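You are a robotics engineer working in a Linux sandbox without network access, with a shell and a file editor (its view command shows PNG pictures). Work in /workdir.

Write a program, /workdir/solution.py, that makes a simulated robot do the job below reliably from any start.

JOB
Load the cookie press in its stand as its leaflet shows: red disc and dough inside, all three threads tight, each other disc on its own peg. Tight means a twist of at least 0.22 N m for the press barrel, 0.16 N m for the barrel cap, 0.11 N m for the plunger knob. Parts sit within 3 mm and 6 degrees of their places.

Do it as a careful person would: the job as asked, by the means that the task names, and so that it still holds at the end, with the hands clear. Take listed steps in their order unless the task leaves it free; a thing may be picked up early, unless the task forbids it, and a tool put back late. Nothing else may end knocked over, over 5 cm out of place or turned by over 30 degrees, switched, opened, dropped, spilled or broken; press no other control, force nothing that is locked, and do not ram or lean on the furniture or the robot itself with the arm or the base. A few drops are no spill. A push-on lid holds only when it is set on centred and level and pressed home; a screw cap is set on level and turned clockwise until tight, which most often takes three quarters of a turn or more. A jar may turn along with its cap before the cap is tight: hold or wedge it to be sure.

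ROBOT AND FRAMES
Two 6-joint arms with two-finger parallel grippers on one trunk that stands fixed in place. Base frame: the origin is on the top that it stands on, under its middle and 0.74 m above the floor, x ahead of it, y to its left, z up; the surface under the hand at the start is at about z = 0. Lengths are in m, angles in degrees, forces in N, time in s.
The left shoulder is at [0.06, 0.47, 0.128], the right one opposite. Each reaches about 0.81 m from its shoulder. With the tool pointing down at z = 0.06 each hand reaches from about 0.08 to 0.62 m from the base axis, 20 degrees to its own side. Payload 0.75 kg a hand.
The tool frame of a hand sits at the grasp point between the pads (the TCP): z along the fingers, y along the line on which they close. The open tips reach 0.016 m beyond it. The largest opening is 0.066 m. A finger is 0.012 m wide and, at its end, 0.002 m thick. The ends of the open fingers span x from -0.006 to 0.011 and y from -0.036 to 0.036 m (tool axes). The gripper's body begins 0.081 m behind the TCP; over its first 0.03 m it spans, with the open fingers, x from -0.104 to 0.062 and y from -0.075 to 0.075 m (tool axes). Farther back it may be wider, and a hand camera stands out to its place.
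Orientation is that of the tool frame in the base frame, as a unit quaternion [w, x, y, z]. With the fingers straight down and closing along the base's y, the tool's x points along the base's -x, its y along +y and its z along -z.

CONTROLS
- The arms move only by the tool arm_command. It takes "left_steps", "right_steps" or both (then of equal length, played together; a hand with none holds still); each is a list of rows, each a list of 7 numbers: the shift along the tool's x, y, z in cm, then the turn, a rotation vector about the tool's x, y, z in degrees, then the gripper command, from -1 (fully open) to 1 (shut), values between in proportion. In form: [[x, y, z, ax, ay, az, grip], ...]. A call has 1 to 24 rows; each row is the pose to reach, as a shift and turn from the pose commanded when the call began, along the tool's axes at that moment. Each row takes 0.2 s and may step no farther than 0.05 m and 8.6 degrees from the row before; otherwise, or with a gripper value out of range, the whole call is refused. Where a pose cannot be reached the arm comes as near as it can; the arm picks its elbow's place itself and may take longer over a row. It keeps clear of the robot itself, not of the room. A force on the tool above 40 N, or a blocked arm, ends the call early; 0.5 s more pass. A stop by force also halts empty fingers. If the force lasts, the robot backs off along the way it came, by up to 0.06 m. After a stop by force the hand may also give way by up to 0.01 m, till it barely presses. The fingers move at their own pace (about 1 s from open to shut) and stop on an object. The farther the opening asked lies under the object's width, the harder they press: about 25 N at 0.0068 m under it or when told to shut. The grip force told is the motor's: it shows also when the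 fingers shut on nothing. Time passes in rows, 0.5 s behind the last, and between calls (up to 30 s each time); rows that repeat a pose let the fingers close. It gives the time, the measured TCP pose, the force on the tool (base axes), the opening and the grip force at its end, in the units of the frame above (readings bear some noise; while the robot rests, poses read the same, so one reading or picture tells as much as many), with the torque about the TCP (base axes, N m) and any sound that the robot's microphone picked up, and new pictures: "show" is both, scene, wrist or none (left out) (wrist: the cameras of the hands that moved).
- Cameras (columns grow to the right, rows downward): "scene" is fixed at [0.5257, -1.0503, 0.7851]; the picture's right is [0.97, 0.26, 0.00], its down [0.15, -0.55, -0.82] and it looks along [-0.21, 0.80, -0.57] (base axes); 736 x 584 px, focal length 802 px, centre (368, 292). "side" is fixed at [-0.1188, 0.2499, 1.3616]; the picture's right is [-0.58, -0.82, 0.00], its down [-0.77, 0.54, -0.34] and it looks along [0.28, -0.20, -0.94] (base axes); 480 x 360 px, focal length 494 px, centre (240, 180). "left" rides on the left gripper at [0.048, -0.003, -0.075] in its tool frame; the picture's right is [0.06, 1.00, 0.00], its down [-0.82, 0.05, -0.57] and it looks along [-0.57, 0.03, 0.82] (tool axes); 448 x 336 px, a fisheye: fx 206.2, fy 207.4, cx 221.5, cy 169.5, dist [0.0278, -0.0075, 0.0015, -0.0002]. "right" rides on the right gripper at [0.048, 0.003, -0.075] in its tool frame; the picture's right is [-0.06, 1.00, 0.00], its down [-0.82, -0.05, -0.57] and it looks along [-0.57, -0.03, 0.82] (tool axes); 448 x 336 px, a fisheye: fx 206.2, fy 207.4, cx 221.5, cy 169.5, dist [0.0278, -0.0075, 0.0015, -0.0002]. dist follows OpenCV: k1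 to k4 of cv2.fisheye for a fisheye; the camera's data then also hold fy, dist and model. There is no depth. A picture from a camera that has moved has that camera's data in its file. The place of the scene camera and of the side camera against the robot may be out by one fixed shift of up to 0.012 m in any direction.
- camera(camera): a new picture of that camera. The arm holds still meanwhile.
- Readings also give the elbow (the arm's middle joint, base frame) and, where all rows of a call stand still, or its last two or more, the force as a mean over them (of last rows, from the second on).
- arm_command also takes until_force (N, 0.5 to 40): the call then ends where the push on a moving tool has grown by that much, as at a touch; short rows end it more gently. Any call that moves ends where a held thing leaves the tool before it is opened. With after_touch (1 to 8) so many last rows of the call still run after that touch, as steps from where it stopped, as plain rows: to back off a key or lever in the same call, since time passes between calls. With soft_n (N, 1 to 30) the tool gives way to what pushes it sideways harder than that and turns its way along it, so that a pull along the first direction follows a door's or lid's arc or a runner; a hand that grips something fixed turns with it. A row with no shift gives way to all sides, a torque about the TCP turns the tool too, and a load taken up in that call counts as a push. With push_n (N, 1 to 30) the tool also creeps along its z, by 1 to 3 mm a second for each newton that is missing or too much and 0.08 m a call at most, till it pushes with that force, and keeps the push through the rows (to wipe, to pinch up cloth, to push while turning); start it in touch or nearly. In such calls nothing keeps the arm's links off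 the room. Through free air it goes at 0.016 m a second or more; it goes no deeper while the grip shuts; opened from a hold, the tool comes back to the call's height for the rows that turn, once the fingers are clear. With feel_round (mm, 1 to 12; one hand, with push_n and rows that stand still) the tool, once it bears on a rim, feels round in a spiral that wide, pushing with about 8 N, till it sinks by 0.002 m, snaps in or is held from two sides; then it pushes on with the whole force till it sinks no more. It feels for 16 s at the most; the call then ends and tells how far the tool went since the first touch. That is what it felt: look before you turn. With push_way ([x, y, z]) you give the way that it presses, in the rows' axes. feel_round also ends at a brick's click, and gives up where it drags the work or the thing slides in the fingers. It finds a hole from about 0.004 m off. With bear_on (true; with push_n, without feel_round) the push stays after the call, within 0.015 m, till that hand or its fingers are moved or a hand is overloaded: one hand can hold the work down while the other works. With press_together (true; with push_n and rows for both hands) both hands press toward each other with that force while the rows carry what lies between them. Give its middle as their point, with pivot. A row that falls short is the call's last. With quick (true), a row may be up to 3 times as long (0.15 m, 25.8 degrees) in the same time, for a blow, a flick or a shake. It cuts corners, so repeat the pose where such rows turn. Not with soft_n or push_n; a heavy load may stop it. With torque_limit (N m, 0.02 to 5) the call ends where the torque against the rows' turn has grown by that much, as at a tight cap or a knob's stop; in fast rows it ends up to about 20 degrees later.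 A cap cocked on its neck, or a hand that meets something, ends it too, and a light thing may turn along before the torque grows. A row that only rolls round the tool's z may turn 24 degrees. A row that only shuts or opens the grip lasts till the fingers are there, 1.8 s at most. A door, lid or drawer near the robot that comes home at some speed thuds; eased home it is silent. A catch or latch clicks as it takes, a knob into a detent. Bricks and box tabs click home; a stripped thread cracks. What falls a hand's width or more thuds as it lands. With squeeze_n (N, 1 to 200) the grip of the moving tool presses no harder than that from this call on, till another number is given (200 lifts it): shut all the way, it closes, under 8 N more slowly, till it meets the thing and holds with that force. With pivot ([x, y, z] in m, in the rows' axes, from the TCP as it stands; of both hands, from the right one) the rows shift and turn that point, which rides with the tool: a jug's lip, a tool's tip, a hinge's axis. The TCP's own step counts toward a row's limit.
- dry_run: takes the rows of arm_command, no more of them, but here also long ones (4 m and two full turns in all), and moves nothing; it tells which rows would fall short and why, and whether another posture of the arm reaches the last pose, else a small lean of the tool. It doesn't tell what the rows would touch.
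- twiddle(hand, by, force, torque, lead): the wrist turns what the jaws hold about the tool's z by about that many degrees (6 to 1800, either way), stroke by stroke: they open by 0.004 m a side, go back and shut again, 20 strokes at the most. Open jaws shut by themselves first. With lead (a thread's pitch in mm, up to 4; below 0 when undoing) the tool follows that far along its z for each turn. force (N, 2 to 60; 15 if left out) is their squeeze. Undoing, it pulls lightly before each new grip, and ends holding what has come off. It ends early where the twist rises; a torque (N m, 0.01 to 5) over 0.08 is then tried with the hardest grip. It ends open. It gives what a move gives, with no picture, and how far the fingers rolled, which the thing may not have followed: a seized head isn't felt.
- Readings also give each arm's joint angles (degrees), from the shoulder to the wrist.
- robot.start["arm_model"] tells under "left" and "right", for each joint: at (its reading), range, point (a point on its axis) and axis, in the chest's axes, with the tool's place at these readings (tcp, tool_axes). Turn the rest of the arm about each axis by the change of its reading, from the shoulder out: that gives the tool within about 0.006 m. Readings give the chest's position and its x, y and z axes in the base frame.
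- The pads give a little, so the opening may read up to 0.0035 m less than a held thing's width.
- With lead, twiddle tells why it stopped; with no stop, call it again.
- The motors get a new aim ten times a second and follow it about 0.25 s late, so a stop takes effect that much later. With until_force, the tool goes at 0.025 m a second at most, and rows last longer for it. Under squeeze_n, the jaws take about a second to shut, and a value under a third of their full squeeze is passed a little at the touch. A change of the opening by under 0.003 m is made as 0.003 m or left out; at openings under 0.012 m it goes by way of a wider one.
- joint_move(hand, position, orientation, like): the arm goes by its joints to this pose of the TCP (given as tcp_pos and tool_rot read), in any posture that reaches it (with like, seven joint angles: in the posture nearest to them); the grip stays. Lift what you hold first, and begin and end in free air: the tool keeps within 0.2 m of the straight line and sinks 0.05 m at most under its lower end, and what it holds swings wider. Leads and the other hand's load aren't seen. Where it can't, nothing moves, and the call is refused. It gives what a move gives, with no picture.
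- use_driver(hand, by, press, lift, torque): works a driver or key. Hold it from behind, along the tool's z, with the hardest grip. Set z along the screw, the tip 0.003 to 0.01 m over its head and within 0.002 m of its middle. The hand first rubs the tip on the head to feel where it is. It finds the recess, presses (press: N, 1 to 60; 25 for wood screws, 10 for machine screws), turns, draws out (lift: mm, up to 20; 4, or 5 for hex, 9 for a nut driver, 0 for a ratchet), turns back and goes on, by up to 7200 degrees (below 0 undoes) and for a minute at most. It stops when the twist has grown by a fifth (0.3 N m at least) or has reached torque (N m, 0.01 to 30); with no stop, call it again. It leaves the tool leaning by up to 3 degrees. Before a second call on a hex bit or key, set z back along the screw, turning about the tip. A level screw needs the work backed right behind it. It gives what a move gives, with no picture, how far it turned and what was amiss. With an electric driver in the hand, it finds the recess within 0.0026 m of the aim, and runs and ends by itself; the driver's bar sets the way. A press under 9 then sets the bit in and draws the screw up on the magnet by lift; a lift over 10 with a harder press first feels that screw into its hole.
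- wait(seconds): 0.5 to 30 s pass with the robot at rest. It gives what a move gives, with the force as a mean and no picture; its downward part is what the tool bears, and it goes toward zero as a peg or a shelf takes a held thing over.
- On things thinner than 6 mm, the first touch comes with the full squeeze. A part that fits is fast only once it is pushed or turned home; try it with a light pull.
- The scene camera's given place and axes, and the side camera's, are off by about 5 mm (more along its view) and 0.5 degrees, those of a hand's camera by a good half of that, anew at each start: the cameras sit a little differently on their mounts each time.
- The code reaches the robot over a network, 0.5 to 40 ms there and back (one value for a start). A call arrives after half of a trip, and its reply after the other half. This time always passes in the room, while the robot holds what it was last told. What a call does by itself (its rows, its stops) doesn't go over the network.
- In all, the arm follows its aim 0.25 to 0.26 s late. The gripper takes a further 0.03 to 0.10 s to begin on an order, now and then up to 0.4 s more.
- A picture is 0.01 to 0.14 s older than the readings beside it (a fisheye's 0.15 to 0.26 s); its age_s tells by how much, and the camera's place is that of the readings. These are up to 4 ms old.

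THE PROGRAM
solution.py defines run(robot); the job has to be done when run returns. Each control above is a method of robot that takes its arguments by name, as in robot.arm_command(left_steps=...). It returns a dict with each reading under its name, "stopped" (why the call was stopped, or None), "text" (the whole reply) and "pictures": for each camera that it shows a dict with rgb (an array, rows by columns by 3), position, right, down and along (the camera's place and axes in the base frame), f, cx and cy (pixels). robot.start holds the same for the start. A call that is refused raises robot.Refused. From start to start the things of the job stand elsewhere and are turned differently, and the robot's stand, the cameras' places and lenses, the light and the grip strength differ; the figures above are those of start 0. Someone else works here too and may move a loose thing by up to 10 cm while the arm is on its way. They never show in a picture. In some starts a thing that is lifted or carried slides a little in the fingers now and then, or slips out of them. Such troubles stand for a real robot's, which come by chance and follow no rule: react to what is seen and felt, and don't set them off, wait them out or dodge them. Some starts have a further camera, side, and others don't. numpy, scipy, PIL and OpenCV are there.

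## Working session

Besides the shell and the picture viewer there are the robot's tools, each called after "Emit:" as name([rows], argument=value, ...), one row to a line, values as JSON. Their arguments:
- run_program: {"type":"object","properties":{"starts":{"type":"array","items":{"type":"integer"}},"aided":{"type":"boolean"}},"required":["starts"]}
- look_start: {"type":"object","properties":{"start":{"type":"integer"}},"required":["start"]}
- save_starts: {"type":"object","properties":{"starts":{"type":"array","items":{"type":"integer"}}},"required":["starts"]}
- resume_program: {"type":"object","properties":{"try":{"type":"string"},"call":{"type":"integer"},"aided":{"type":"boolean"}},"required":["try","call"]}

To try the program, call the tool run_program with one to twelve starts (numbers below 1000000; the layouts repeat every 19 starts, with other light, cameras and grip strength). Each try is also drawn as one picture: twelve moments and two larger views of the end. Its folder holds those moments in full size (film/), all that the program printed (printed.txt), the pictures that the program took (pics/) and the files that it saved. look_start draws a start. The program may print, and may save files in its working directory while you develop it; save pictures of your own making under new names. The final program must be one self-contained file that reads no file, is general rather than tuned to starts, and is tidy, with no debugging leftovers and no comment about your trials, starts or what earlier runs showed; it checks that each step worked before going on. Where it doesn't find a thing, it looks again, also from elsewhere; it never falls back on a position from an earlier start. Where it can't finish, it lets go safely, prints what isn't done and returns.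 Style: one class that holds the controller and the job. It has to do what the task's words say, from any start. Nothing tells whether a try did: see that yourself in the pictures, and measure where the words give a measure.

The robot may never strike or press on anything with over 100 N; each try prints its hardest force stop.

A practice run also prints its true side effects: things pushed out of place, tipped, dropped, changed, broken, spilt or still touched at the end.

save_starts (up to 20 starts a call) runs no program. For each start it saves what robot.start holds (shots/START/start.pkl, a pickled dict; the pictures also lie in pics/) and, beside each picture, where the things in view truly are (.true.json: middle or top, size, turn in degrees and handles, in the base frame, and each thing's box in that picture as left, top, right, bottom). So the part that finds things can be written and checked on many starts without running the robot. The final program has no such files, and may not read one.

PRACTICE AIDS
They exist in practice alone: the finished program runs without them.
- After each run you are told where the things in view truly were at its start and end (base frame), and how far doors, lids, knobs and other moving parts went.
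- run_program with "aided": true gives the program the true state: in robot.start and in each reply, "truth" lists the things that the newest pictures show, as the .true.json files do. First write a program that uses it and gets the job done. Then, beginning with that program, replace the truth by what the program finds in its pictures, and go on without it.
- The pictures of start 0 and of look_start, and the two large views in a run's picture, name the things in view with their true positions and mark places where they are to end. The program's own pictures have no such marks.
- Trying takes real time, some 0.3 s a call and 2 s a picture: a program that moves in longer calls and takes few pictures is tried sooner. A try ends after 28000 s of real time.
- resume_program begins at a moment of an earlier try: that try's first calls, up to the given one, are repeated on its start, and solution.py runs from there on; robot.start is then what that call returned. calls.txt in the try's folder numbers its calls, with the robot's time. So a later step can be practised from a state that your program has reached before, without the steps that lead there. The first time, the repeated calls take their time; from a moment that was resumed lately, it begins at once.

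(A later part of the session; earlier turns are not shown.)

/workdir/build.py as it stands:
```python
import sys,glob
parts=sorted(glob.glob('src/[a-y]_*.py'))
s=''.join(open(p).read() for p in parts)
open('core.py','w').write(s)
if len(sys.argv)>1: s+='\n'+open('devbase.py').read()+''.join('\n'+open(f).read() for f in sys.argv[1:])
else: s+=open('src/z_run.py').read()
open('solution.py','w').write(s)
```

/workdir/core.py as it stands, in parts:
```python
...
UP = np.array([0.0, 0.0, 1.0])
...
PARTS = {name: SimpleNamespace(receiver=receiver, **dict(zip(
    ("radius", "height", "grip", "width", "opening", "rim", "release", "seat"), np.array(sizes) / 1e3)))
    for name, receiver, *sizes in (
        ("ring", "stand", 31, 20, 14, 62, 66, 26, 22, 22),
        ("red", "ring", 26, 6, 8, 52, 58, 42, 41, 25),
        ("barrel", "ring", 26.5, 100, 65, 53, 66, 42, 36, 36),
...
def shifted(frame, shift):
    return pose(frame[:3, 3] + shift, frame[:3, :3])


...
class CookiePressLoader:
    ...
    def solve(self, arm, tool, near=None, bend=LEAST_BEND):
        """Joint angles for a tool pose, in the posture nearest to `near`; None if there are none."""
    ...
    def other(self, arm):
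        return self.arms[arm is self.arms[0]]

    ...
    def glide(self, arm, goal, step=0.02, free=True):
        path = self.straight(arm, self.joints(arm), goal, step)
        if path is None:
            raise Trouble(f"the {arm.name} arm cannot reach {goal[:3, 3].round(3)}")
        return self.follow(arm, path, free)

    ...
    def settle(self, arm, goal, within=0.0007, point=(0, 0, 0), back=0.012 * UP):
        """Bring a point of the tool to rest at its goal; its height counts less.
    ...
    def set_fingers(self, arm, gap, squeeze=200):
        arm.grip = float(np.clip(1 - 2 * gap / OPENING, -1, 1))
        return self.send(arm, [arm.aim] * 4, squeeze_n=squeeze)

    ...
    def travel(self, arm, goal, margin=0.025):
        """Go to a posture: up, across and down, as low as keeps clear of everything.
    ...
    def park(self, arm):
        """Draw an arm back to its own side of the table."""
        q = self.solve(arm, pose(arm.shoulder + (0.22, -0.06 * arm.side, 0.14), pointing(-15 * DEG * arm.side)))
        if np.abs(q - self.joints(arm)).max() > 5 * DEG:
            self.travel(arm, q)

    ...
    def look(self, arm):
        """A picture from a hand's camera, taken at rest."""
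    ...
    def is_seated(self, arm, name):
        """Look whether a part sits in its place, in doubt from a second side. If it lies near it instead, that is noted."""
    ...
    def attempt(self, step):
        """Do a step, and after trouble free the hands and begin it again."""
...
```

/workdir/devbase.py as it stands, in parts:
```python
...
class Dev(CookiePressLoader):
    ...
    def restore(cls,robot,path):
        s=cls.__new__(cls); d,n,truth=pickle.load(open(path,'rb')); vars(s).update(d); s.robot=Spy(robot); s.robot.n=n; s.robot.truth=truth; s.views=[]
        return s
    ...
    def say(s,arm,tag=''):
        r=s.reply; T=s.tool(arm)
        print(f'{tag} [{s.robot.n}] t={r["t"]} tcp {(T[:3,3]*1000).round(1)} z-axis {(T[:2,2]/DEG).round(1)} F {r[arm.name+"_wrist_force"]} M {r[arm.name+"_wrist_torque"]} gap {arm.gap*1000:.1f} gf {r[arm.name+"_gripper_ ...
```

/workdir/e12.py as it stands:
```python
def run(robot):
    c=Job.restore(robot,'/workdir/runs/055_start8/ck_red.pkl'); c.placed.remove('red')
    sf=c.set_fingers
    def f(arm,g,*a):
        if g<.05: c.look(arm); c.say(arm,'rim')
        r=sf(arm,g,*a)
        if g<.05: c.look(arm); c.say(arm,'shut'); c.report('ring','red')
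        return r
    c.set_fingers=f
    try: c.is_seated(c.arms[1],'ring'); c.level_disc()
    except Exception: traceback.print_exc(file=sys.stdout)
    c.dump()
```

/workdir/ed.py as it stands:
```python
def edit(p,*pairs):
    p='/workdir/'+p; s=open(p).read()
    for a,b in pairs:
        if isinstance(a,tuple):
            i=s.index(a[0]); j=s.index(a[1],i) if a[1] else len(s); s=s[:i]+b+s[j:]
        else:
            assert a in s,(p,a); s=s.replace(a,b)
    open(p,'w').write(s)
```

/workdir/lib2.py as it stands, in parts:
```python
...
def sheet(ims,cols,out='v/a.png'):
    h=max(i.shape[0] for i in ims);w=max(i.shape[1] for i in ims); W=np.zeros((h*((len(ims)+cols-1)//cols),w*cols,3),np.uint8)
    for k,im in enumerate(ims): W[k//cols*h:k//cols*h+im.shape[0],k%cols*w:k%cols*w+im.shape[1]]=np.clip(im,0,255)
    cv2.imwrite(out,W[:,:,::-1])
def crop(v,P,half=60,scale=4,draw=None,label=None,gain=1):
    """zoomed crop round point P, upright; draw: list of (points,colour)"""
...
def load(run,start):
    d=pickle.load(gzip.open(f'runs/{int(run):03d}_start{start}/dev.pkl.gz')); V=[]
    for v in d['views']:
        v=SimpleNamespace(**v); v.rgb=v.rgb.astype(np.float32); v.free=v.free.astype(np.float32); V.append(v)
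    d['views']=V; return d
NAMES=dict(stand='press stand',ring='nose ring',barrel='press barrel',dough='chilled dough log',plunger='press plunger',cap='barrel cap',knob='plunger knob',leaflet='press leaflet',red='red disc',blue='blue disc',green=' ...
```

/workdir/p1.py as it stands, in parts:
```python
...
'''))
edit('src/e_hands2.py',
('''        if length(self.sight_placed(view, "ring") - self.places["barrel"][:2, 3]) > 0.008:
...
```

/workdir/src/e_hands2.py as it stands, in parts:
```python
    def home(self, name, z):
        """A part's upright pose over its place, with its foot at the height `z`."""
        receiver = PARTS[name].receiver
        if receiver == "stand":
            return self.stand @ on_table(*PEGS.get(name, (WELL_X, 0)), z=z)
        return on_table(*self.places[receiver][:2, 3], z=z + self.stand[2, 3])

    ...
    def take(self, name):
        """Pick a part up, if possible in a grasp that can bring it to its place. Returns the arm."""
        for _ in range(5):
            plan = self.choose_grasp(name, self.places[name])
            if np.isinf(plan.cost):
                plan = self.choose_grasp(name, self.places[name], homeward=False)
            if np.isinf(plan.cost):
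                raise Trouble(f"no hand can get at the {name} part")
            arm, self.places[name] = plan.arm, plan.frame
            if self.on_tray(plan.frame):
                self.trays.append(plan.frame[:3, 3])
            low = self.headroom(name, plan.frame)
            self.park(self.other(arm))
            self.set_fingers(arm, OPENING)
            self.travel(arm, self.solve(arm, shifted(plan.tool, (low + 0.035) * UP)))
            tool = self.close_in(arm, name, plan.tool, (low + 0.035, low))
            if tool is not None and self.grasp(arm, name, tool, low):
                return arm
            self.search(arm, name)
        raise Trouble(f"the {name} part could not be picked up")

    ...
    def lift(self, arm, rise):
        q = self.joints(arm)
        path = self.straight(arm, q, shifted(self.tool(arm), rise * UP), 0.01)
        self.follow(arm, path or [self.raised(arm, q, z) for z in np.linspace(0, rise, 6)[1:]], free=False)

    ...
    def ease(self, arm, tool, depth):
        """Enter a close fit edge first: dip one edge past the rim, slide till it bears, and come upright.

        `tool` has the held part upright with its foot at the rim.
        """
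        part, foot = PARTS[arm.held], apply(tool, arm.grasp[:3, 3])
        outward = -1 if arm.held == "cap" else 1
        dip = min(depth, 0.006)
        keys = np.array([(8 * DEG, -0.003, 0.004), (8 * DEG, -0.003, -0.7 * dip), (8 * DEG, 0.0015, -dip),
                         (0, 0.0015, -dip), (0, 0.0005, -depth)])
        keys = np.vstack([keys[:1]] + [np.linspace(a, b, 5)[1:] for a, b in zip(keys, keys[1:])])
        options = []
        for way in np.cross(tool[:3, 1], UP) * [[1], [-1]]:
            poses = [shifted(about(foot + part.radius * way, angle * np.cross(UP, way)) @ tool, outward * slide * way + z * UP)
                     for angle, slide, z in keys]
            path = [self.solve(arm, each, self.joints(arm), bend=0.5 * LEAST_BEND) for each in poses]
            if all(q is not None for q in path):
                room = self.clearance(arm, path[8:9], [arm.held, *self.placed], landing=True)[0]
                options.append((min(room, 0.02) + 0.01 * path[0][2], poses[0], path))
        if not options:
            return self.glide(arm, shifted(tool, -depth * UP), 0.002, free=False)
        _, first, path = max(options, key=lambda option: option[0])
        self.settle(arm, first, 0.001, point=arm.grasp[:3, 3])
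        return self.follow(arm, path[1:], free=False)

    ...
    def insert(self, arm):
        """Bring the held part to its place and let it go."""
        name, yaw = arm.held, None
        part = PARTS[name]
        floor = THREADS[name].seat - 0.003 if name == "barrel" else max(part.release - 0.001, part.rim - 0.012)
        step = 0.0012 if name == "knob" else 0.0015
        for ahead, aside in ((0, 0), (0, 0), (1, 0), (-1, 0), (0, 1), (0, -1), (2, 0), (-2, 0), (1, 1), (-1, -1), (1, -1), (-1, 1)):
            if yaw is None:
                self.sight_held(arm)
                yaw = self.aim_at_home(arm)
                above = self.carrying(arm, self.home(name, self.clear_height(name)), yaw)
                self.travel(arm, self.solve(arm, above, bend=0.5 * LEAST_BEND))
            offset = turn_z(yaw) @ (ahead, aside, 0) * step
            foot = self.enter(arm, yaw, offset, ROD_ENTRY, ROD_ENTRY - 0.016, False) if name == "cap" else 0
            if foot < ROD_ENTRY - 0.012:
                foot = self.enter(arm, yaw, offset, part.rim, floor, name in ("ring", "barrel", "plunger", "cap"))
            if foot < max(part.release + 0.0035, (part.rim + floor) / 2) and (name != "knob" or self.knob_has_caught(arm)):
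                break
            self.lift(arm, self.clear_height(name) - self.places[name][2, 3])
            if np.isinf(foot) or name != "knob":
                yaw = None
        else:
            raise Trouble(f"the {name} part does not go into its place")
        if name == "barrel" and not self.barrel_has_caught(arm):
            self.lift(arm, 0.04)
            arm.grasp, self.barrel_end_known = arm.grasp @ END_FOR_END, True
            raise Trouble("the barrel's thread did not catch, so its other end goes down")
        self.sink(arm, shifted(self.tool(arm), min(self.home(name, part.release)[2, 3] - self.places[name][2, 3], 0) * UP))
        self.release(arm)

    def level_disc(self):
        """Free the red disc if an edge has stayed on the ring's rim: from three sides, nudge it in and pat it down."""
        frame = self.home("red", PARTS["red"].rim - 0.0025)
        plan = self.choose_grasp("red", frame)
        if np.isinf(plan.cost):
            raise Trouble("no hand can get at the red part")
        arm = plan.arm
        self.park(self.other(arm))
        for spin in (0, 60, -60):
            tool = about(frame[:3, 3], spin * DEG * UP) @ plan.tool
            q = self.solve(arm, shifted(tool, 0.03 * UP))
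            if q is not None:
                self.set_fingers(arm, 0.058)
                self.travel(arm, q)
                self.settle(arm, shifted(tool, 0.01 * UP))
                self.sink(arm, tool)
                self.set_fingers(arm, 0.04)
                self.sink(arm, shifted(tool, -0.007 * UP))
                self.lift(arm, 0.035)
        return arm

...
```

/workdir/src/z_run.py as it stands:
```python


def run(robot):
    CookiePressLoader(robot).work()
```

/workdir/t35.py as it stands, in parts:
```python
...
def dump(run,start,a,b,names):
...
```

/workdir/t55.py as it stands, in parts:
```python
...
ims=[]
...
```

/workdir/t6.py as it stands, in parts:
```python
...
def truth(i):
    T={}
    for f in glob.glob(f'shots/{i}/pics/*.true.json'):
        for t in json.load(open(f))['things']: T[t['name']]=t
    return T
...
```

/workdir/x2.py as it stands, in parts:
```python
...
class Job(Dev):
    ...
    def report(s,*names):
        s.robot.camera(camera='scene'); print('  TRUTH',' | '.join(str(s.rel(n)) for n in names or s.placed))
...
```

View /workdir/v/a.png

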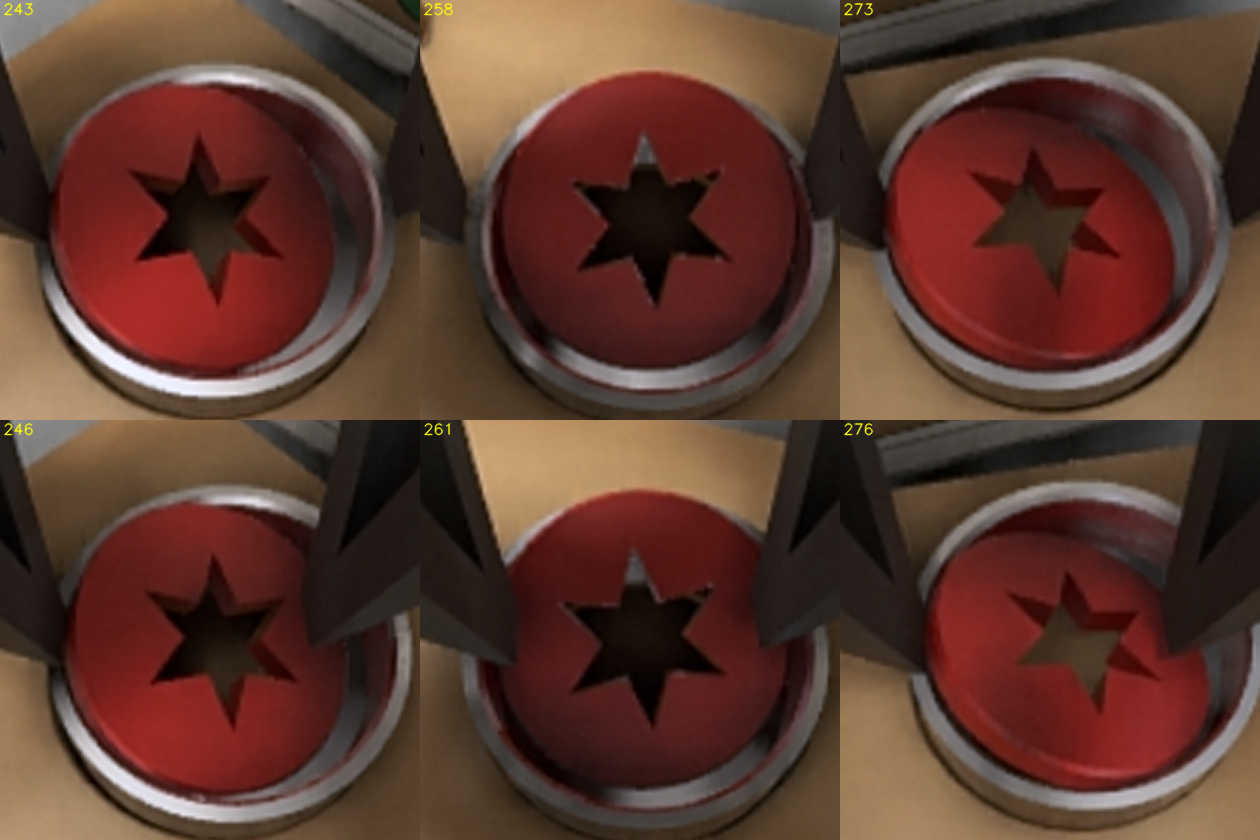

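```bash
cd /workdir && sed -n 14,75p runs/055_start6/log.txt | cut -c1-220
```

```text
  TRUTH ring [ 0.3 -0.3] z21 t3 y33
== checkpoint ring call 159 t=191.7
 plan red 0.23 right lean 0
   [169] sight red 1.00/61 1.00/61 err [ 6.7 -0.7 -0.1] tilt 0.0
   [172] sight red 1.00/65 1.00/65 err [ 6.8 -0.6 -0.3] tilt 0.0
   [178] held red 1.00/65 1.00/52 change [-0.5  0.   0.2] 2.2 err [ 6.6 -0.7 -0.2] foot 60.8 tilt 2.1 0 F [0.1, -0.5, -1.1]
   [183] stand True 0.96/76 err [5.7 1.1 0.2] 0.2
   [183] sight ring 0.90/162 0.89/162 err [ 6.5 -0.7 -0.2] tilt 1.7
   [189] held red 0.89/162 1.00/53 change [ 1.1 -0.2 -0. ] 0.0 err [ 4.8 -0.1 -0.6] foot 53.4 tilt 0.2 2 F [-0.7, 0.6, 0.8]
   [189] moved? False 0.94/104 [-0.2 -0.1  0.1]
   [196] held red 0.94/104 1.00/52 change [-0.3 -0.2 -0.3] 1.9 err [ 5.8 -0.   0.2] foot 44.2 tilt 0.7 3 F [-0.7, -0.7, 17.7]
   [206] stand True 0.83/97 err [6.  1.2 0.4] -0.1
   [206] seated? red True [0.75, 0.12, 0.52]
  TRUTH ring [ 0.3 -0.3] z22 t0 y34 | red [2.5 0.1] z22 t24 y-55
== checkpoint red call 207 t=244.2
 plan barrel 0.78 left lean 75
   [216] sight barrel 1.00/84 1.00/84 err [3.1 0.8 0.4] tilt 90.0
   [219] sight barrel 1.00/80 1.00/80 err [3.  0.7 0.2] tilt 90.0
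   [227] held barrel 1.00/80 1.00/72 change [-0.1  0.   0.6] 0.4 err [ 3.2  0.8 -0.3] foot 99.7 tilt 90.1 90 F [0.6, 0.5, -1.8]
   [233] stand True 0.80/74 err [5.2 2.  1.1] 0.3
   [233] sight ring 0.61/159 0.61/159 err [3.5 1.6 1.9] tilt 0.8
   [239] held barrel 0.61/159 0.99/72 change [-0.2 -0.2  0.2] 0.2 err [ 5.1  1.3 -0.4] foot 54.6 tilt 0.2 180 F [-0.3, -0.1, 0.7]
   [239] moved? False 0.77/37 [-0.9  0.   0.2]
   [244] held barrel 0.77/37 1.00/72 change [-0.5  0.2  0. ] 3.5 err [ 4.3  1.2 -0.1] foot 42.9 tilt 1.9 177 F [0.3, -3.1, 11.0]
   [247] held barrel 1.00/72 1.00/72 change [-0.1  0.2 -0.1] 0.4 err [ 4.6  1.3 -0.5] foot 68.5 tilt 1.8 177 F [0.9, -0.5, -3.5]
   [252] stand True 0.83/70 err [ 5.3  2.8 -0.1] 0.3
   [252] sight ring 0.76/159 0.76/159 err [3.6 1.9 0.7] tilt 0.9
   [258] held barrel 0.76/159 0.99/72 change [-0.2  0.1 -0.1] 0.3 err [ 5.   1.9 -0.4] foot 52.6 tilt 0.1 179 F [0.2, -1.1, 0.1]
   [258] moved? False 0.78/34 [ 1.5 -2.4  0.3]
   [266] held barrel 0.78/34 0.96/72 change [-0.1 -0.4  0.1] 5.7 err [4.4 1.3 0.1] foot 43.2 tilt 3.6 177 F [-0.3, -1.5, 11.4]
   [269] held barrel 0.96/72 0.97/72 change [ 0.1 -0.1 -0.2] 0.2 err [ 4.5  1.7 -0.4] foot 69.7 tilt 3.5 177 F [0.1, -0.7, -3.0]
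   [274] stand True 0.81/70 err [6.8 1.  0.4] 0.3
   [274] sight ring 0.76/158 0.76/158 err [3.9 2.  1.5] tilt 0.7
   [280] held barrel 0.76/158 0.97/72 change [-0.1  0.2  0. ] 0.1 err [4.6 1.5 0.1] foot 56.1 tilt 0.1 179 F [-1.0, 2.2, -0.2]
   [280] moved? False 0.70/23 [ 0.6 -2.7 -0. ]
   [287] held barrel 0.70/23 0.93/70 change [-0.4 -0.1 -0.1] 4.4 err [4.7 2.4 0. ] foot 42.1 tilt 2.7 179 F [-0.4, 1.7, 10.1]
   [290] held barrel 0.93/70 0.96/71 change [-0.1  0.2  0. ] 1.1 err [ 4.7  2.6 -0.5] foot 69.6 tilt 1.8 180 F [-0.5, 0.0, -1.9]
   [295] stand True 0.88/62 err [7.  0.9 0.5] 0.3
   [295] sight ring 0.74/157 0.74/157 err [3.9 1.6 0.5] tilt 0.9
REFUSED joint_move it found no way there; nothing moved {'position': [0.261, -0.064, 0.23], 'like': [67.027, 13.095, 0.0, 112.024, -11.829, -34.537, 6.86]}
   [302] held barrel 0.74/157 1.00/71 change [ 0.4 -0.1  0.2] 0.0 err [ 4.7  2.2 -0.5] foot 54.5 tilt 0.1 178 F [-0.3, 0.4, 1.0]
   [302] moved? False 0.50/18 [ 1.2 -2.4 -0.3]
   [309] held barrel 0.50/18 0.96/69 change [-0.2  0.  -0.1] 1.9 err [ 4.4  2.1 -0. ] foot 31.0 tilt 0.9 179 F [-0.4, 0.7, 4.1]
   [312] stand True 0.80/113 err [6.1 0.4 0.6] 0.0
   [313] sight ring 0.85/41 0.88/41 err [ 5.  -1.2  0.7] tilt 0.2
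   [313] caught? False 0.40/76 1.00/76 [np.float64(28.5), np.float64(31.1)] barrel [ 1.2 -0.6] z31 t179 y103
Trying again: the barrel's thread did not catch, so its other end goes down.
REFUSED joint_move it found no way there; nothing moved {'position': [0.202, 0.062, 0.259], 'like': [70.461, 15.885, 0.0, 62.912, 0.67, 101.58, 69.208]}
REFUSED joint_move it found no way there; nothing moved {'position': [0.274, -0.051, 0.22], 'like': [68.896, 13.211, 0.0, 85.355, -5.539, 36.9, 38.179]}
 plan barrel 0.76 right lean 75
   [335] sight barrel 1.00/84 1.00/84 err [ 4.6 -0.5  0.5] tilt 90.0
   [338] sight barrel 1.00/80 1.00/80 err [ 4.4 -0.5  0.4] tilt 90.0
   [346] held barrel 1.00/80 1.00/74 change [-0.1  1.   0.2] 0.3 err [ 5.4 -1.3 -0.3] foot 98.0 tilt 90.3 90 F [0.0, 0.2, -1.8]
   [351] stand True 0.89/69 err [5.6 1.4 0.4] 0.1
   [351] sight ring 0.72/161 0.73/161 err [3.6 1.1 0.1] tilt 0.9
REFUSED joint_move it found no way there; nothing moved {'position': [0.255, -0.088, 0.216], 'like': [64.325, -13.74, 0.0, 137.421, 8.97, -18.935, -3.093]}
   [358] held barrel 0.73/161 1.00/74 change [-0.2 -1.2 -0.5] 0.4 err [5.  0.6 0.4] foot 55.4 tilt 0.4 1 F [-1.7, 0.8, 1.1]
   [358] moved? False 0.66/48 [2.1 1.6 0.7]
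   [367] held barrel 0.66/48 1.00/74 change [-0.6  0.2 -0.3] 3.1 err [5.1 0.1 0.3] foot 36.3 tilt 1.2 1 F [-2.1, -5.3, 15.3]
   [370] stand True 0.89/183 err [5.4 1.3 0.4] 0.3
   [371] sight ring 0.88/50 0.88/50 err [5.3 2.9 0.5] tilt 0.1
   [371] caught? True 1.00/72 0.49/73 [np.float64(36.8), np.float64(38.5)] barrel [0.8 1.6] z35 t0 y-112
```

```bash
cd /workdir && python3 - <<'EOF'
from ed import edit
edit('src/e_hands2.py',
 (('        """Free the red disc if','        plan = self.choose'),'''        """Free the red disc if it hangs aslant in the ring: from three sides, press on its high edge and draw it in."""
        frame = self.home("red", PARTS["red"].release)
'''),
 (('                self.set_fingers(arm, 0.058)','                self.lift(arm, 0.035)'),'''                self.set_fingers(arm, 0.046)
                self.travel(arm, q)
                self.settle(arm, shifted(tool, 0.012 * UP))
                self.glide(arm, tool, 0.003, free=False)
                self.set_fingers(arm, 0.034)
'''),
 ('''        dip = min(depth, 0.006)
''','''        dip = np.clip(depth, 0.0045, 0.006)
'''),
 ('(0, 0.0015, -dip), (0, 0.0005, -depth)','(0, 0.0015, -min(dip, depth)), (0, 0.0005, -depth)'),
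 ('name in ("ring", "barrel", "plunger", "cap"))','name in ("ring", "red", "barrel", "plunger", "cap"))'))
EOF
sed -i 's/g<.05/g<.04/' e12.py; python3 build.py x2.py e12.py
```

```text
(no output)
```

Emit:
resume_program(try="055_start8", call=233, aided=true)

```text
start 8: the program ran to its end; ended at 337 s after 42 calls; force stops 0; side effects: none; picture: runs/064_start8/film.png
truly, at the start (base frame, m): press stand middle [0.392, -0.106, 0.028], turned 175.0 degrees; nose ring middle [0.457, 0.223, 0.01], turned -145.0 degrees; blue disc middle [0.205, -0.253, 0.016], turned -87.0 degrees; red disc middle [0.279, -0.249, 0.016], turned -87.0 degrees; green disc middle [0.353, -0.245, 0.016], turned -87.0 degrees; yellow disc middle [0.427, -0.24, 0.016], turned -87.0 degrees; chilled dough log middle [0.282, 0.306, 0.034], turned -88.0 degrees; press plunger middle [0.341, 0.054, 0.045], turned -178.0 degrees; press barrel middle [0.207, 0.002, 0.026], turned 57.0 degrees; barrel cap middle [0.355, 0.133, 0.009], turned -100.0 degrees; plunger knob middle [0.132, 0.119, 0.016], turned -107.0 degrees; ribbed drainer middle [0.316, -0.247, 0.007], turned -87.0 degrees; white saucer middle [0.282, 0.306, 0.007], turned -88.0 degrees; press leaflet middle [0.634, 0.02, 0.133], turned -90.0 degrees; cake pillar middle [0.357, -0.53, 0.05], turned -90.0 degrees; sugar bee middle [0.305, -0.53, 0.038], turned 0.0 degrees
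truly, at the end (base frame, m): press stand middle [0.393, -0.107, 0.028], turned 174.0 degrees; nose ring middle [0.461, -0.113, 0.032], turned 57.0 degrees; blue disc middle [0.205, -0.253, 0.016], turned -87.0 degrees; red disc middle [0.46, -0.11, 0.037], turned -74.0 degrees; green disc middle [0.353, -0.245, 0.016], turned -87.0 degrees; yellow disc middle [0.427, -0.24, 0.016], turned -87.0 degrees; chilled dough log middle [0.282, 0.306, 0.034], turned -88.0 degrees; press plunger middle [0.341, 0.054, 0.045], turned -178.0 degrees; press barrel middle [0.207, 0.002, 0.026], turned 57.0 degrees; barrel cap middle [0.355, 0.133, 0.009], turned -100.0 degrees; plunger knob middle [0.132, 0.119, 0.016], turned -107.0 degrees; press leaflet middle [0.634, 0.02, 0.133], turned -90.0 degrees; ribbed drainer middle [0.316, -0.247, 0.007], turned -87.0 degrees; white saucer middle [0.282, 0.306, 0.007], turned -88.0 degrees; cake pillar middle [0.357, -0.53, 0.05], turned -90.0 degrees; sugar bee middle [0.305, -0.53, 0.038], turned 0.0 degrees
   [236] stand True 0.88/82 err [-3.4  0.6  1.2] 0.6
   [236] seated? ring True 0.62/154[-1.2 -0.9  0.7]t0.1 0.63/154[-1.2 -0.4  0.8]t1.1
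  TRUTH ring [-0.4 -0.1] z22 t0 y58 | red [ 0.8 -2. ] z22 t24 y-71
Trying level_disc
rim [244] t=303.0 tcp [ 461.1 -108.7   64.3] z-axis [0.1 0.4] F [-1.8, -1.1, 11.2] M [0.13, 0.32, 0.05] gap 45.8 gf 0.1 stop None
shut [247] t=305.6 tcp [ 457.5 -104.5   64. ] z-axis [0.2 0.6] F [-1.2, -0.1, 11.0] M [0.07, 0.27, 0.0] gap 34.1 gf 1.1 stop None
  TRUTH ring [-1.2 -1.2] z22 t0 y57 | red [ 0.9 -3. ] z22 t23 y-72
rim [255] t=314.7 tcp [ 456.7 -109.6   59.8] z-axis [-0.1 -0.2] F [0.4, 0.0, 1.1] M [0.0, 0.09, 0.0] gap 45.8 gf 0.1 stop None
shut [258] t=317.3 tcp [ 456.4 -109.9   55.9] z-axis [-0.  -0.1] F [1.1, 1.4, 1.6] M [-0.02, 0.06, 0.0] gap 33.8 gf 0.0 stop None
  TRUTH ring [-1.4 -0.3] z22 t0 y57 | red [-0.  -3.1] z22 t26 y-73
rim [269] t=332.4 tcp [ 463.5 -114.7   62.8] z-axis [0.2 0.2] F [1.1, -1.6, 9.5] M [0.18, 0.14, 0.04] gap 45.0 gf 0.2 stop None
shut [272] t=335.0 tcp [ 463.  -114.5   60.6] z-axis [0.1 0.2] F [0.5, -1.6, 3.4] M [0.08, 0.01, -0.01] gap 33.8 gf 0.0 stop None
  TRUTH ring [-0.3 -1.1] z22 t0 y57 | red [ 1.1 -4. ] z22 t25 y-74
  TRUTH ring [-0.3 -1.1] z22 t0 y57 | red [ 1.1 -4. ] z22 t25 y-74
```

```bash
cd /workdir && python3 - <<'EOF'
from lib2 import *
V=[v for v in load(55,6)['views'] if 200<v.n<315]; ims=[]
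for v in V:
    r,g,b=(v.truth[NAMES[n]] for n in('red','ring','barrel')); print(v.n,getattr(v,'tag',''),r['tilt'],r['foot_top_z'],((np.array(r['centre'])-g['centre'])*1e3).round(1),'ring',g['tilt'],'barrel',((np.array(b['centre'])-g['centre'])*1e3).round(1),b['tilt'])
    ims.append(crop(v,v.places['ring'][:3,3]+.02*UP,55,2.4,label=v.n))
sheet(ims[3:],5)
EOF
```

```text
206 red 24 [0.022, 0.051] [2. 1. 5.] ring 0 barrel [-34. 456.  -6.] 90
216 barrel 24 [0.022, 0.051] [2. 1. 5.] ring 0 barrel [-34. 456.  -6.] 90
219 barrel 24 [0.022, 0.051] [2. 1. 5.] ring 0 barrel [-34. 456.  -6.] 90
227 held 24 [0.022, 0.051] [2. 1. 5.] ring 0 barrel [-34. 456.  68.] 90
233 ring 24 [0.022, 0.051] [2. 1. 5.] ring 0 barrel [-91. -21.  60.] 120
239 held 24 [0.022, 0.051] [2. 1. 5.] ring 0 barrel [-1.  0. 73.] 180
244 held 18 [0.023, 0.047] [2. 1. 3.] ring 0 barrel [-5. -5. 61.] 177
247 held 18 [0.024, 0.047] [2. 1. 3.] ring 0 barrel [-1. -6. 87.] 177
252 ring 18 [0.024, 0.047] [2. 1. 3.] ring 0 barrel [-94. -24.  62.] 117
258 held 18 [0.024, 0.047] [2. 1. 3.] ring 0 barrel [-2.  0. 71.] 179
266 held 17 [0.024, 0.046] [2. 1. 3.] ring 0 barrel [-3. -4. 61.] 177
269 held 17 [0.024, 0.046] [2. 1. 3.] ring 0 barrel [-1. -4. 88.] 177
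274 ring 17 [0.024, 0.046] [2. 1. 3.] ring 0 barrel [-95. -21.  64.] 112
280 held 17 [0.024, 0.046] [2. 1. 3.] ring 0 barrel [-1.  0. 74.] 179
287 held 1 [0.025, 0.032] [ 1.  0. -4.] ring 1 barrel [ 1. -5. 60.] 179
290 held 0 [0.025, 0.031] [ 1.  0. -4.] ring 0 barrel [ 2. -6. 88.] 180
295 ring 0 [0.025, 0.031] [ 1.  0. -4.] ring 0 barrel [-92. -22.  64.] 109
302 held 0 [0.025, 0.031] [ 1.  0. -4.] ring 0 barrel [ 0.  0. 73.] 178
309 held 0 [0.025, 0.031] [ 1.  1. -4.] ring 0 barrel [ 0.  0. 49.] 179
312 ring 0 [0.025, 0.031] [ 1.  1. -4.] ring 0 barrel [ 0.  0. 49.] 179
```

View /workdir/v/a.png

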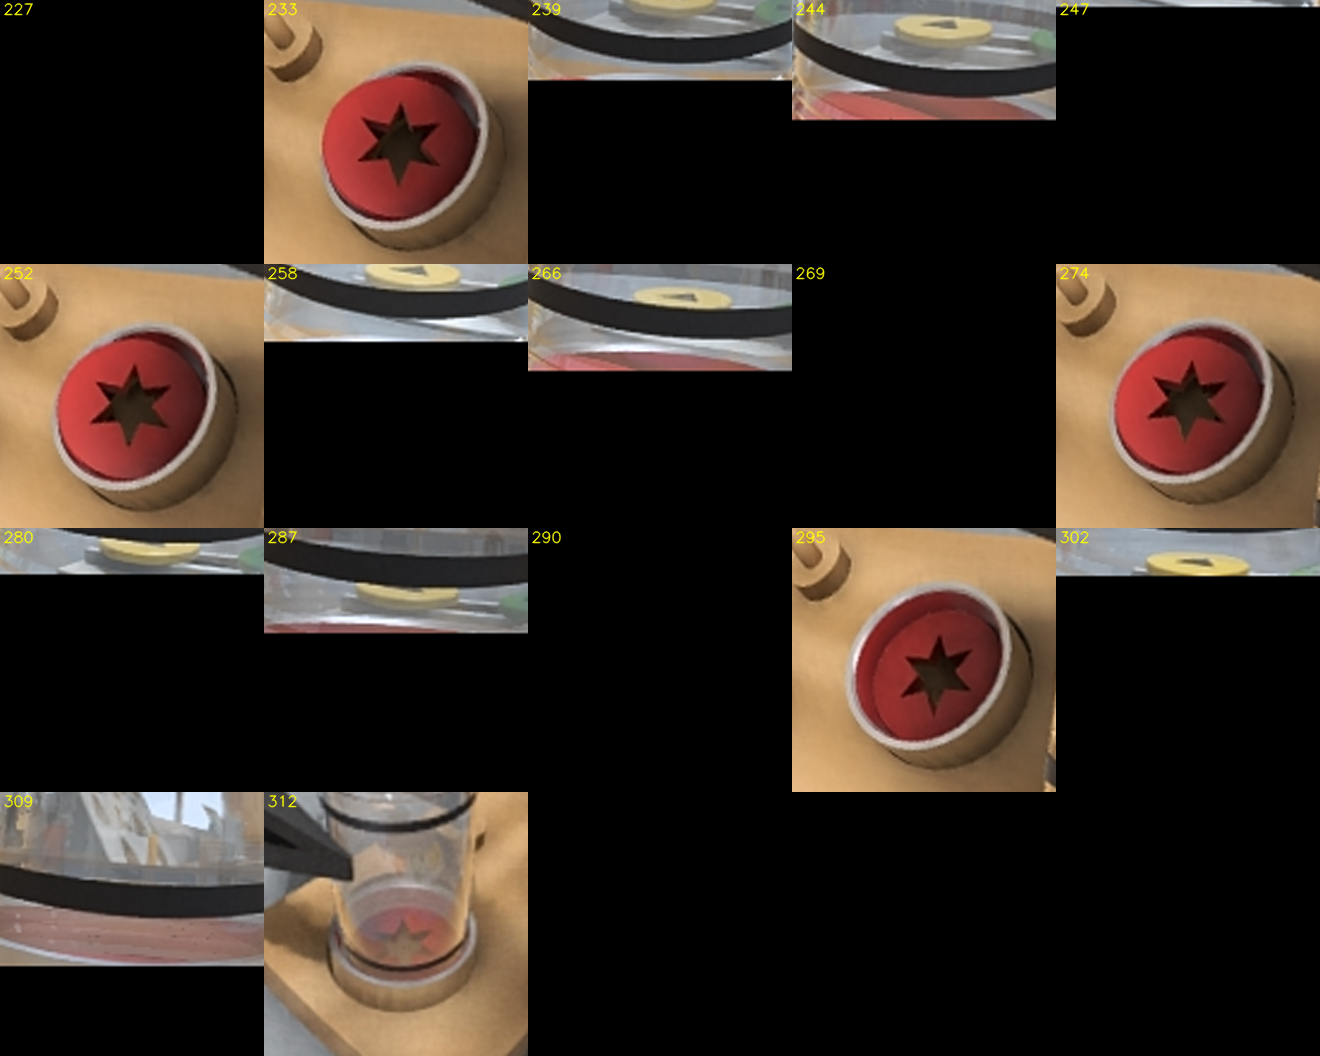

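```bash
cd /workdir && python3 - <<'EOF'
from ed import edit
edit('src/e_hands2.py',
 (('        """Free the red disc if','        plan = self.choose'),'''        """Free the red disc if it hangs aslant in the ring: from several sides, press its high edge down."""
        frame = self.home("red", 0.033)
'''),
 (('            q = self.solve(arm, shifted(tool, 0.03 * UP))','        return arm\n\n    def aim_at'),'''            q = self.solve(arm, shifted(tool, 0.04 * UP))
            if q is not None:
                self.travel(arm, q)
                self.settle(arm, shifted(tool, 0.02 * UP))
                self.glide(arm, tool, 0.003, free=False)
                self.lift(arm, 0.035)
'''),
 ('''        self.park(self.other(arm))
        for spin in (0, 60, -60):''','''        self.park(self.other(arm))
        self.set_fingers(arm, 0.045)
        for spin in (0, 60, -60):'''))
EOF
cat > e12.py <<'EOF'
def run(robot):
    c=Job.restore(robot,'/workdir/runs/055_start8/ck_red.pkl'); c.placed.remove('red')
    lift=c.lift
    def l(arm,r):
        c.look(arm); c.say(arm,'before lift'); c.report('ring','red'); lift(arm,r); c.report('ring','red')
    c.lift=l
    try: c.is_seated(c.arms[1],'ring'); c.level_disc(); c.level_disc()
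    except Exception: traceback.print_exc(file=sys.stdout)
    c.dump()
EOF
python3 build.py x2.py e12.py
```

```text
(no output)
```

Emit:
resume_program(try="055_start8", call=233, aided=true)

```text
start 8: the program ran to its end; ended at 371 s after 70 calls; force stops 0; side effects: none; picture: runs/065_start8/film.png
truly, at the start (base frame, m): press stand middle [0.392, -0.106, 0.028], turned 175.0 degrees; nose ring middle [0.457, 0.223, 0.01], turned -145.0 degrees; blue disc middle [0.205, -0.253, 0.016], turned -87.0 degrees; red disc middle [0.279, -0.249, 0.016], turned -87.0 degrees; green disc middle [0.353, -0.245, 0.016], turned -87.0 degrees; yellow disc middle [0.427, -0.24, 0.016], turned -87.0 degrees; chilled dough log middle [0.282, 0.306, 0.034], turned -88.0 degrees; press plunger middle [0.341, 0.054, 0.045], turned -178.0 degrees; press barrel middle [0.207, 0.002, 0.026], turned 57.0 degrees; barrel cap middle [0.355, 0.133, 0.009], turned -100.0 degrees; plunger knob middle [0.132, 0.119, 0.016], turned -107.0 degrees; ribbed drainer middle [0.316, -0.247, 0.007], turned -87.0 degrees; white saucer middle [0.282, 0.306, 0.007], turned -88.0 degrees; press leaflet middle [0.634, 0.02, 0.133], turned -90.0 degrees; cake pillar middle [0.357, -0.53, 0.05], turned -90.0 degrees; sugar bee middle [0.305, -0.53, 0.038], turned 0.0 degrees
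truly, at the end (base frame, m): press stand middle [0.395, -0.105, 0.028], turned 175.0 degrees; nose ring middle [0.463, -0.11, 0.032], turned 57.0 degrees; blue disc middle [0.205, -0.253, 0.016], turned -87.0 degrees; red disc middle [0.462, -0.108, 0.037], turned -75.0 degrees; green disc middle [0.353, -0.245, 0.016], turned -87.0 degrees; yellow disc middle [0.427, -0.24, 0.016], turned -87.0 degrees; chilled dough log middle [0.282, 0.306, 0.034], turned -88.0 degrees; press plunger middle [0.341, 0.054, 0.045], turned -178.0 degrees; press barrel middle [0.207, 0.002, 0.026], turned 57.0 degrees; barrel cap middle [0.355, 0.133, 0.009], turned -100.0 degrees; plunger knob middle [0.132, 0.119, 0.016], turned -107.0 degrees; press leaflet middle [0.634, 0.02, 0.133], turned -90.0 degrees; ribbed drainer middle [0.316, -0.247, 0.007], turned -87.0 degrees; white saucer middle [0.282, 0.306, 0.007], turned -88.0 degrees; cake pillar middle [0.357, -0.53, 0.05], turned -90.0 degrees; sugar bee middle [0.305, -0.53, 0.038], turned 0.0 degrees
   [236] stand True 0.88/82 err [-3.3  0.6  1.2] 0.6
   [236] seated? ring True 0.61/154[-1.1 -0.9  0.6]t0.1 0.64/154[-1.1 -0.5  0.8]t1.0
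  TRUTH ring [-0.4 -0.1] z22 t0 y58 | red [ 0.8 -2. ] z22 t24 y-71
Trying level_disc
before lift [243] t=301.9 tcp [ 461.1 -108.8   63.7] z-axis [0.7 0.9] F [-2.4, -2.5, 17.1] M [0.2, 0.44, 0.08] gap 44.8 gf 0.4 stop None
  TRUTH ring [-0.4 -0.1] z22 t0 y58 | red [ 0.8 -2. ] z22 t23 y-72
  TRUTH ring [-0.4 -0.1] z22 t0 y58 | red [ 0.8 -2. ] z22 t24 y-71
before lift [251] t=309.9 tcp [ 456.8 -108.8   55.4] z-axis [0.1 0.1] F [-0.1, 0.3, 9.3] M [-0.04, 0.09, -0.04] gap 44.7 gf 0.0 stop None
  TRUTH ring [-0.4 -0.1] z22 t0 y58 | red [ 0.9 -3. ] z22 t26 y-72
  TRUTH ring [-0.4 -0.1] z22 t0 y58 | red [ 0.9 -3. ] z22 t26 y-72
before lift [262] t=324.2 tcp [ 462.4 -113.2   63. ] z-axis [0.4 0.8] F [-2.1, -3.0, 14.9] M [0.27, 0.16, 0.07] gap 43.8 gf 0.1 stop None
  TRUTH ring [-0.3 -1.1] z22 t0 y58 | red [ 0.1 -4.1] z22 t26 y-72
  TRUTH ring [-0.3 -1.1] z22 t0 y58 | red [ 0.9 -3. ] z22 t26 y-72
  TRUTH ring [-0.3 -1.1] z22 t0 y58 | red [ 0.9 -3. ] z22 t26 y-72
  TRUTH ring [-0.3 -1.1] z22 t0 y58 | red [ 0.9 -3. ] z22 t26 y-72
Trying level_disc
before lift [276] t=339.4 tcp [ 461.1 -108.3   63.1] z-axis [0.5 0.6] F [-4.9, -4.5, 12.6] M [0.28, 0.24, 0.09] gap 44.7 gf 0.1 stop None
  TRUTH ring [-0.3  0.1] z22 t0 y58 | red [ 0.9 -1.9] z22 t25 y-73
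  TRUTH ring [-0.3  0.1] z22 t0 y58 | red [ 0.9 -1.9] z22 t25 y-73
before lift [289] t=356.3 tcp [ 456.5 -108.4   56.8] z-axis [-0.   0.1] F [-1.9, -1.3, 14.4] M [-0.27, 0.49, -0.02] gap 45.8 gf 1.8 stop None
  TRUTH ring [-0.3  0.1] z22 t0 y58 | red [ 0.9 -1.9] z22 t25 y-73
  TRUTH ring [-0.3  0.1] z22 t0 y58 | red [ 0.9 -1.9] z22 t25 y-73
before lift [299] t=368.7 tcp [ 462.8 -112.7   62.3] z-axis [0.6 0.5] F [-1.9, -2.7, 15.5] M [0.25, 0.17, 0.11] gap 43.6 gf 0.1 stop None
  TRUTH ring [-0.2 -0.9] z22 t0 y57 | red [-0.  -2.9] z22 t25 y-74
  TRUTH ring [-0.2 -0.9] z22 t0 y57 | red [ 1.  -2.9] z22 t25 y-75
  TRUTH ring [-0.2 -0.9] z22 t0 y57 | red [ 1.  -2.9] z22 t25 y-75
```

```bash
cd /workdir && cat > e12.py <<'EOF'
def run(robot):
    c=Job.restore(robot,'/workdir/runs/055_start8/ck_red.pkl')
    en=c.enter
    def e(*a):
        r=en(*a); c.report('ring','red','barrel'); return r
    c.enter=e
    try: c.attempt(c.advance)
    except Exception: traceback.print_exc(file=sys.stdout)
    c.dump()
EOF
python3 build.py x2.py e12.py
```

```text
(no output)
```

Emit:
resume_program(try="055_start8", call=233, aided=true)

```text
start 8: the program ran to its end; ended at 534 s after 187 calls; force stops 0; side effects: none; picture: runs/066_start8/film.png
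truly, at the start (base frame, m): press stand middle [0.392, -0.106, 0.028], turned 175.0 degrees; nose ring middle [0.457, 0.223, 0.01], turned -145.0 degrees; blue disc middle [0.205, -0.253, 0.016], turned -87.0 degrees; red disc middle [0.279, -0.249, 0.016], turned -87.0 degrees; green disc middle [0.353, -0.245, 0.016], turned -87.0 degrees; yellow disc middle [0.427, -0.24, 0.016], turned -87.0 degrees; chilled dough log middle [0.282, 0.306, 0.034], turned -88.0 degrees; press plunger middle [0.341, 0.054, 0.045], turned -178.0 degrees; press barrel middle [0.207, 0.002, 0.026], turned 57.0 degrees; barrel cap middle [0.355, 0.133, 0.009], turned -100.0 degrees; plunger knob middle [0.132, 0.119, 0.016], turned -107.0 degrees; ribbed drainer middle [0.316, -0.247, 0.007], turned -87.0 degrees; white saucer middle [0.282, 0.306, 0.007], turned -88.0 degrees; press leaflet middle [0.634, 0.02, 0.133], turned -90.0 degrees; cake pillar middle [0.357, -0.53, 0.05], turned -90.0 degrees; sugar bee middle [0.305, -0.53, 0.038], turned 0.0 degrees
truly, at the end (base frame, m): press stand middle [0.394, -0.107, 0.028], turned 174.0 degrees; nose ring middle [0.462, -0.112, 0.032], turned 51.0 degrees; blue disc middle [0.205, -0.253, 0.016], turned -87.0 degrees; red disc middle [0.461, -0.112, 0.028], turned -86.0 degrees; green disc middle [0.353, -0.245, 0.016], turned -87.0 degrees; yellow disc middle [0.427, -0.24, 0.016], turned -87.0 degrees; chilled dough log middle [0.282, 0.306, 0.034], turned -88.0 degrees; press plunger middle [0.341, 0.054, 0.045], turned -178.0 degrees; press barrel middle [0.462, -0.112, 0.086], turned -138.0 degrees; barrel cap middle [0.355, 0.133, 0.009], turned -100.0 degrees; plunger knob middle [0.132, 0.119, 0.016], turned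 -107.0 degrees; ribbed drainer middle [0.316, -0.247, 0.007], turned -87.0 degrees; press leaflet middle [0.634, 0.02, 0.133], turned -90.0 degrees; white saucer middle [0.282, 0.306, 0.007], turned -88.0 degrees; cake pillar middle [0.357, -0.53, 0.05], turned -90.0 degrees; sugar bee middle [0.305, -0.53, 0.038], turned 0.0 degrees
0.1, -0.3, 0.1]
   [362] moved? False 0.00/0 [0.  0.  0.6]
   [371] held barrel 0.00/0 1.00/72 change [-0.2  0.2  0.1] 1.3 err [-3.1  1.4 -1.8] foot 40.2 tilt 1.7 3 F [1.3, 0.8, 10.1]
  TRUTH ring [-0.4 -0.1] z22 t0 y54 | red [-1.2 -1.2] z25 t0 y-81 | barrel [ 1.3 -6. ] z40 t3 y-138
   [375] held barrel 1.00/72 1.00/72 change [ 0.4 -0.1 -0. ] 0.1 err [-4.5  1.4 -1.9] foot 67.1 tilt 1.3 3 F [0.1, 0.5, -2.3]
REFUSED joint_move it found no way there; nothing moved {'position': [0.366, -0.054, 0.256], 'like': [54.578, 41.625, 0.0, 19.916, -2.458, 115.867, 8.179]}
   [381] stand True 0.95/50 err [-3.7  1.8 -0.6] 0.3
   [381] sight ring 0.75/161 0.75/161 err [-5.   2.9 -0.6] tilt 0.8
REFUSED joint_move it found no way there; nothing moved {'position': [0.44, -0.115, 0.271], 'like': [41.325, 1.185, 0.0, 120.583, -8.26, -32.74, 1.979]}
   [388] held barrel 0.75/161 1.00/72 change [-0.1  0.2  0.2] 0.0 err [-4.   1.2 -1.9] foot 52.1 tilt 0.1 2 F [-1.5, -0.9, 0.8]
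   [388] moved? False 0.00/0 [0.  0.  0.6]
   [396] held barrel 0.00/0 1.00/68 change [ 0.3 -0.2 -0.6] 3.6 err [-4.3  0.2 -2.4] foot 33.6 tilt 2.2 0 F [-3.7, -3.4, 12.1]
  TRUTH ring [-0.3 -1.1] z22 t0 y51 | red [-0.2 -2.1] z25 t0 y-86 | barrel [-1.1 -2.2] z35 t0 y-138
   [400] stand True 0.67/123 err [-2.9  2.6 -0.4] 0.8
   [401] sight ring 0.93/54 0.93/54 err [-4.5  3.4 -0.2] tilt 0.2
   [401] caught? True 0.99/76 0.50/69 [np.float64(36.6), np.float64(39.1)] barrel [-0.2 -2.1] z35 t0 y-138
   [408] stand True 0.88/82 err [-3.4  1.4  0.3] 0.7
   [408] seated? barrel True 1.00/68[ 0.1 -0.7 -1.6]t0.1 0.99/68[ 0.3 -0.8 -1.6]t0.2
  TRUTH ring [-0.2 -2.1] z22 t0 y51 | red [ 0.8 -2. ] z25 t0 y-86 | barrel [-0.2 -2.1] z36 t0 y-138
Traceback (most recent call last):
  File "solution.py", line 1913, in run
    try: c.attempt(c.advance)
         ~~~~~~~~~^^^^^^^^^^^
  File "solution.py", line 1741, in attempt
    return step()
  File "solution.py", line 1754, in advance
    (self.put if verb == "put" else self.screw)(name)
    ~~~~~~~~~~~~~~~~~~~~~~~~~~~~~~~~~~~~~~~~~~~^^^^^^
  File "solution.py", line 1876, in put
    super().put(n); c.report(); c.checkpoint(n)
                                ~~~~~~~~~~~~^^^
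  File "solution.py", line 1810, in checkpoint
    pickle.dump((d,s.robot.n,s.robot.truth),open(f'ck_{tag}.pkl','wb')); print(f'== checkpoint {tag} call {s.robot.n} t={s.reply["t"]}')
    ~~~~~~~~~~~^^^^^^^^^^^^^^^^^^^^^^^^^^^^^^^^^^^^^^^^^^^^^^^^^^^^^^^^
AttributeError: Can't get local object 'run.<locals>.e'
```

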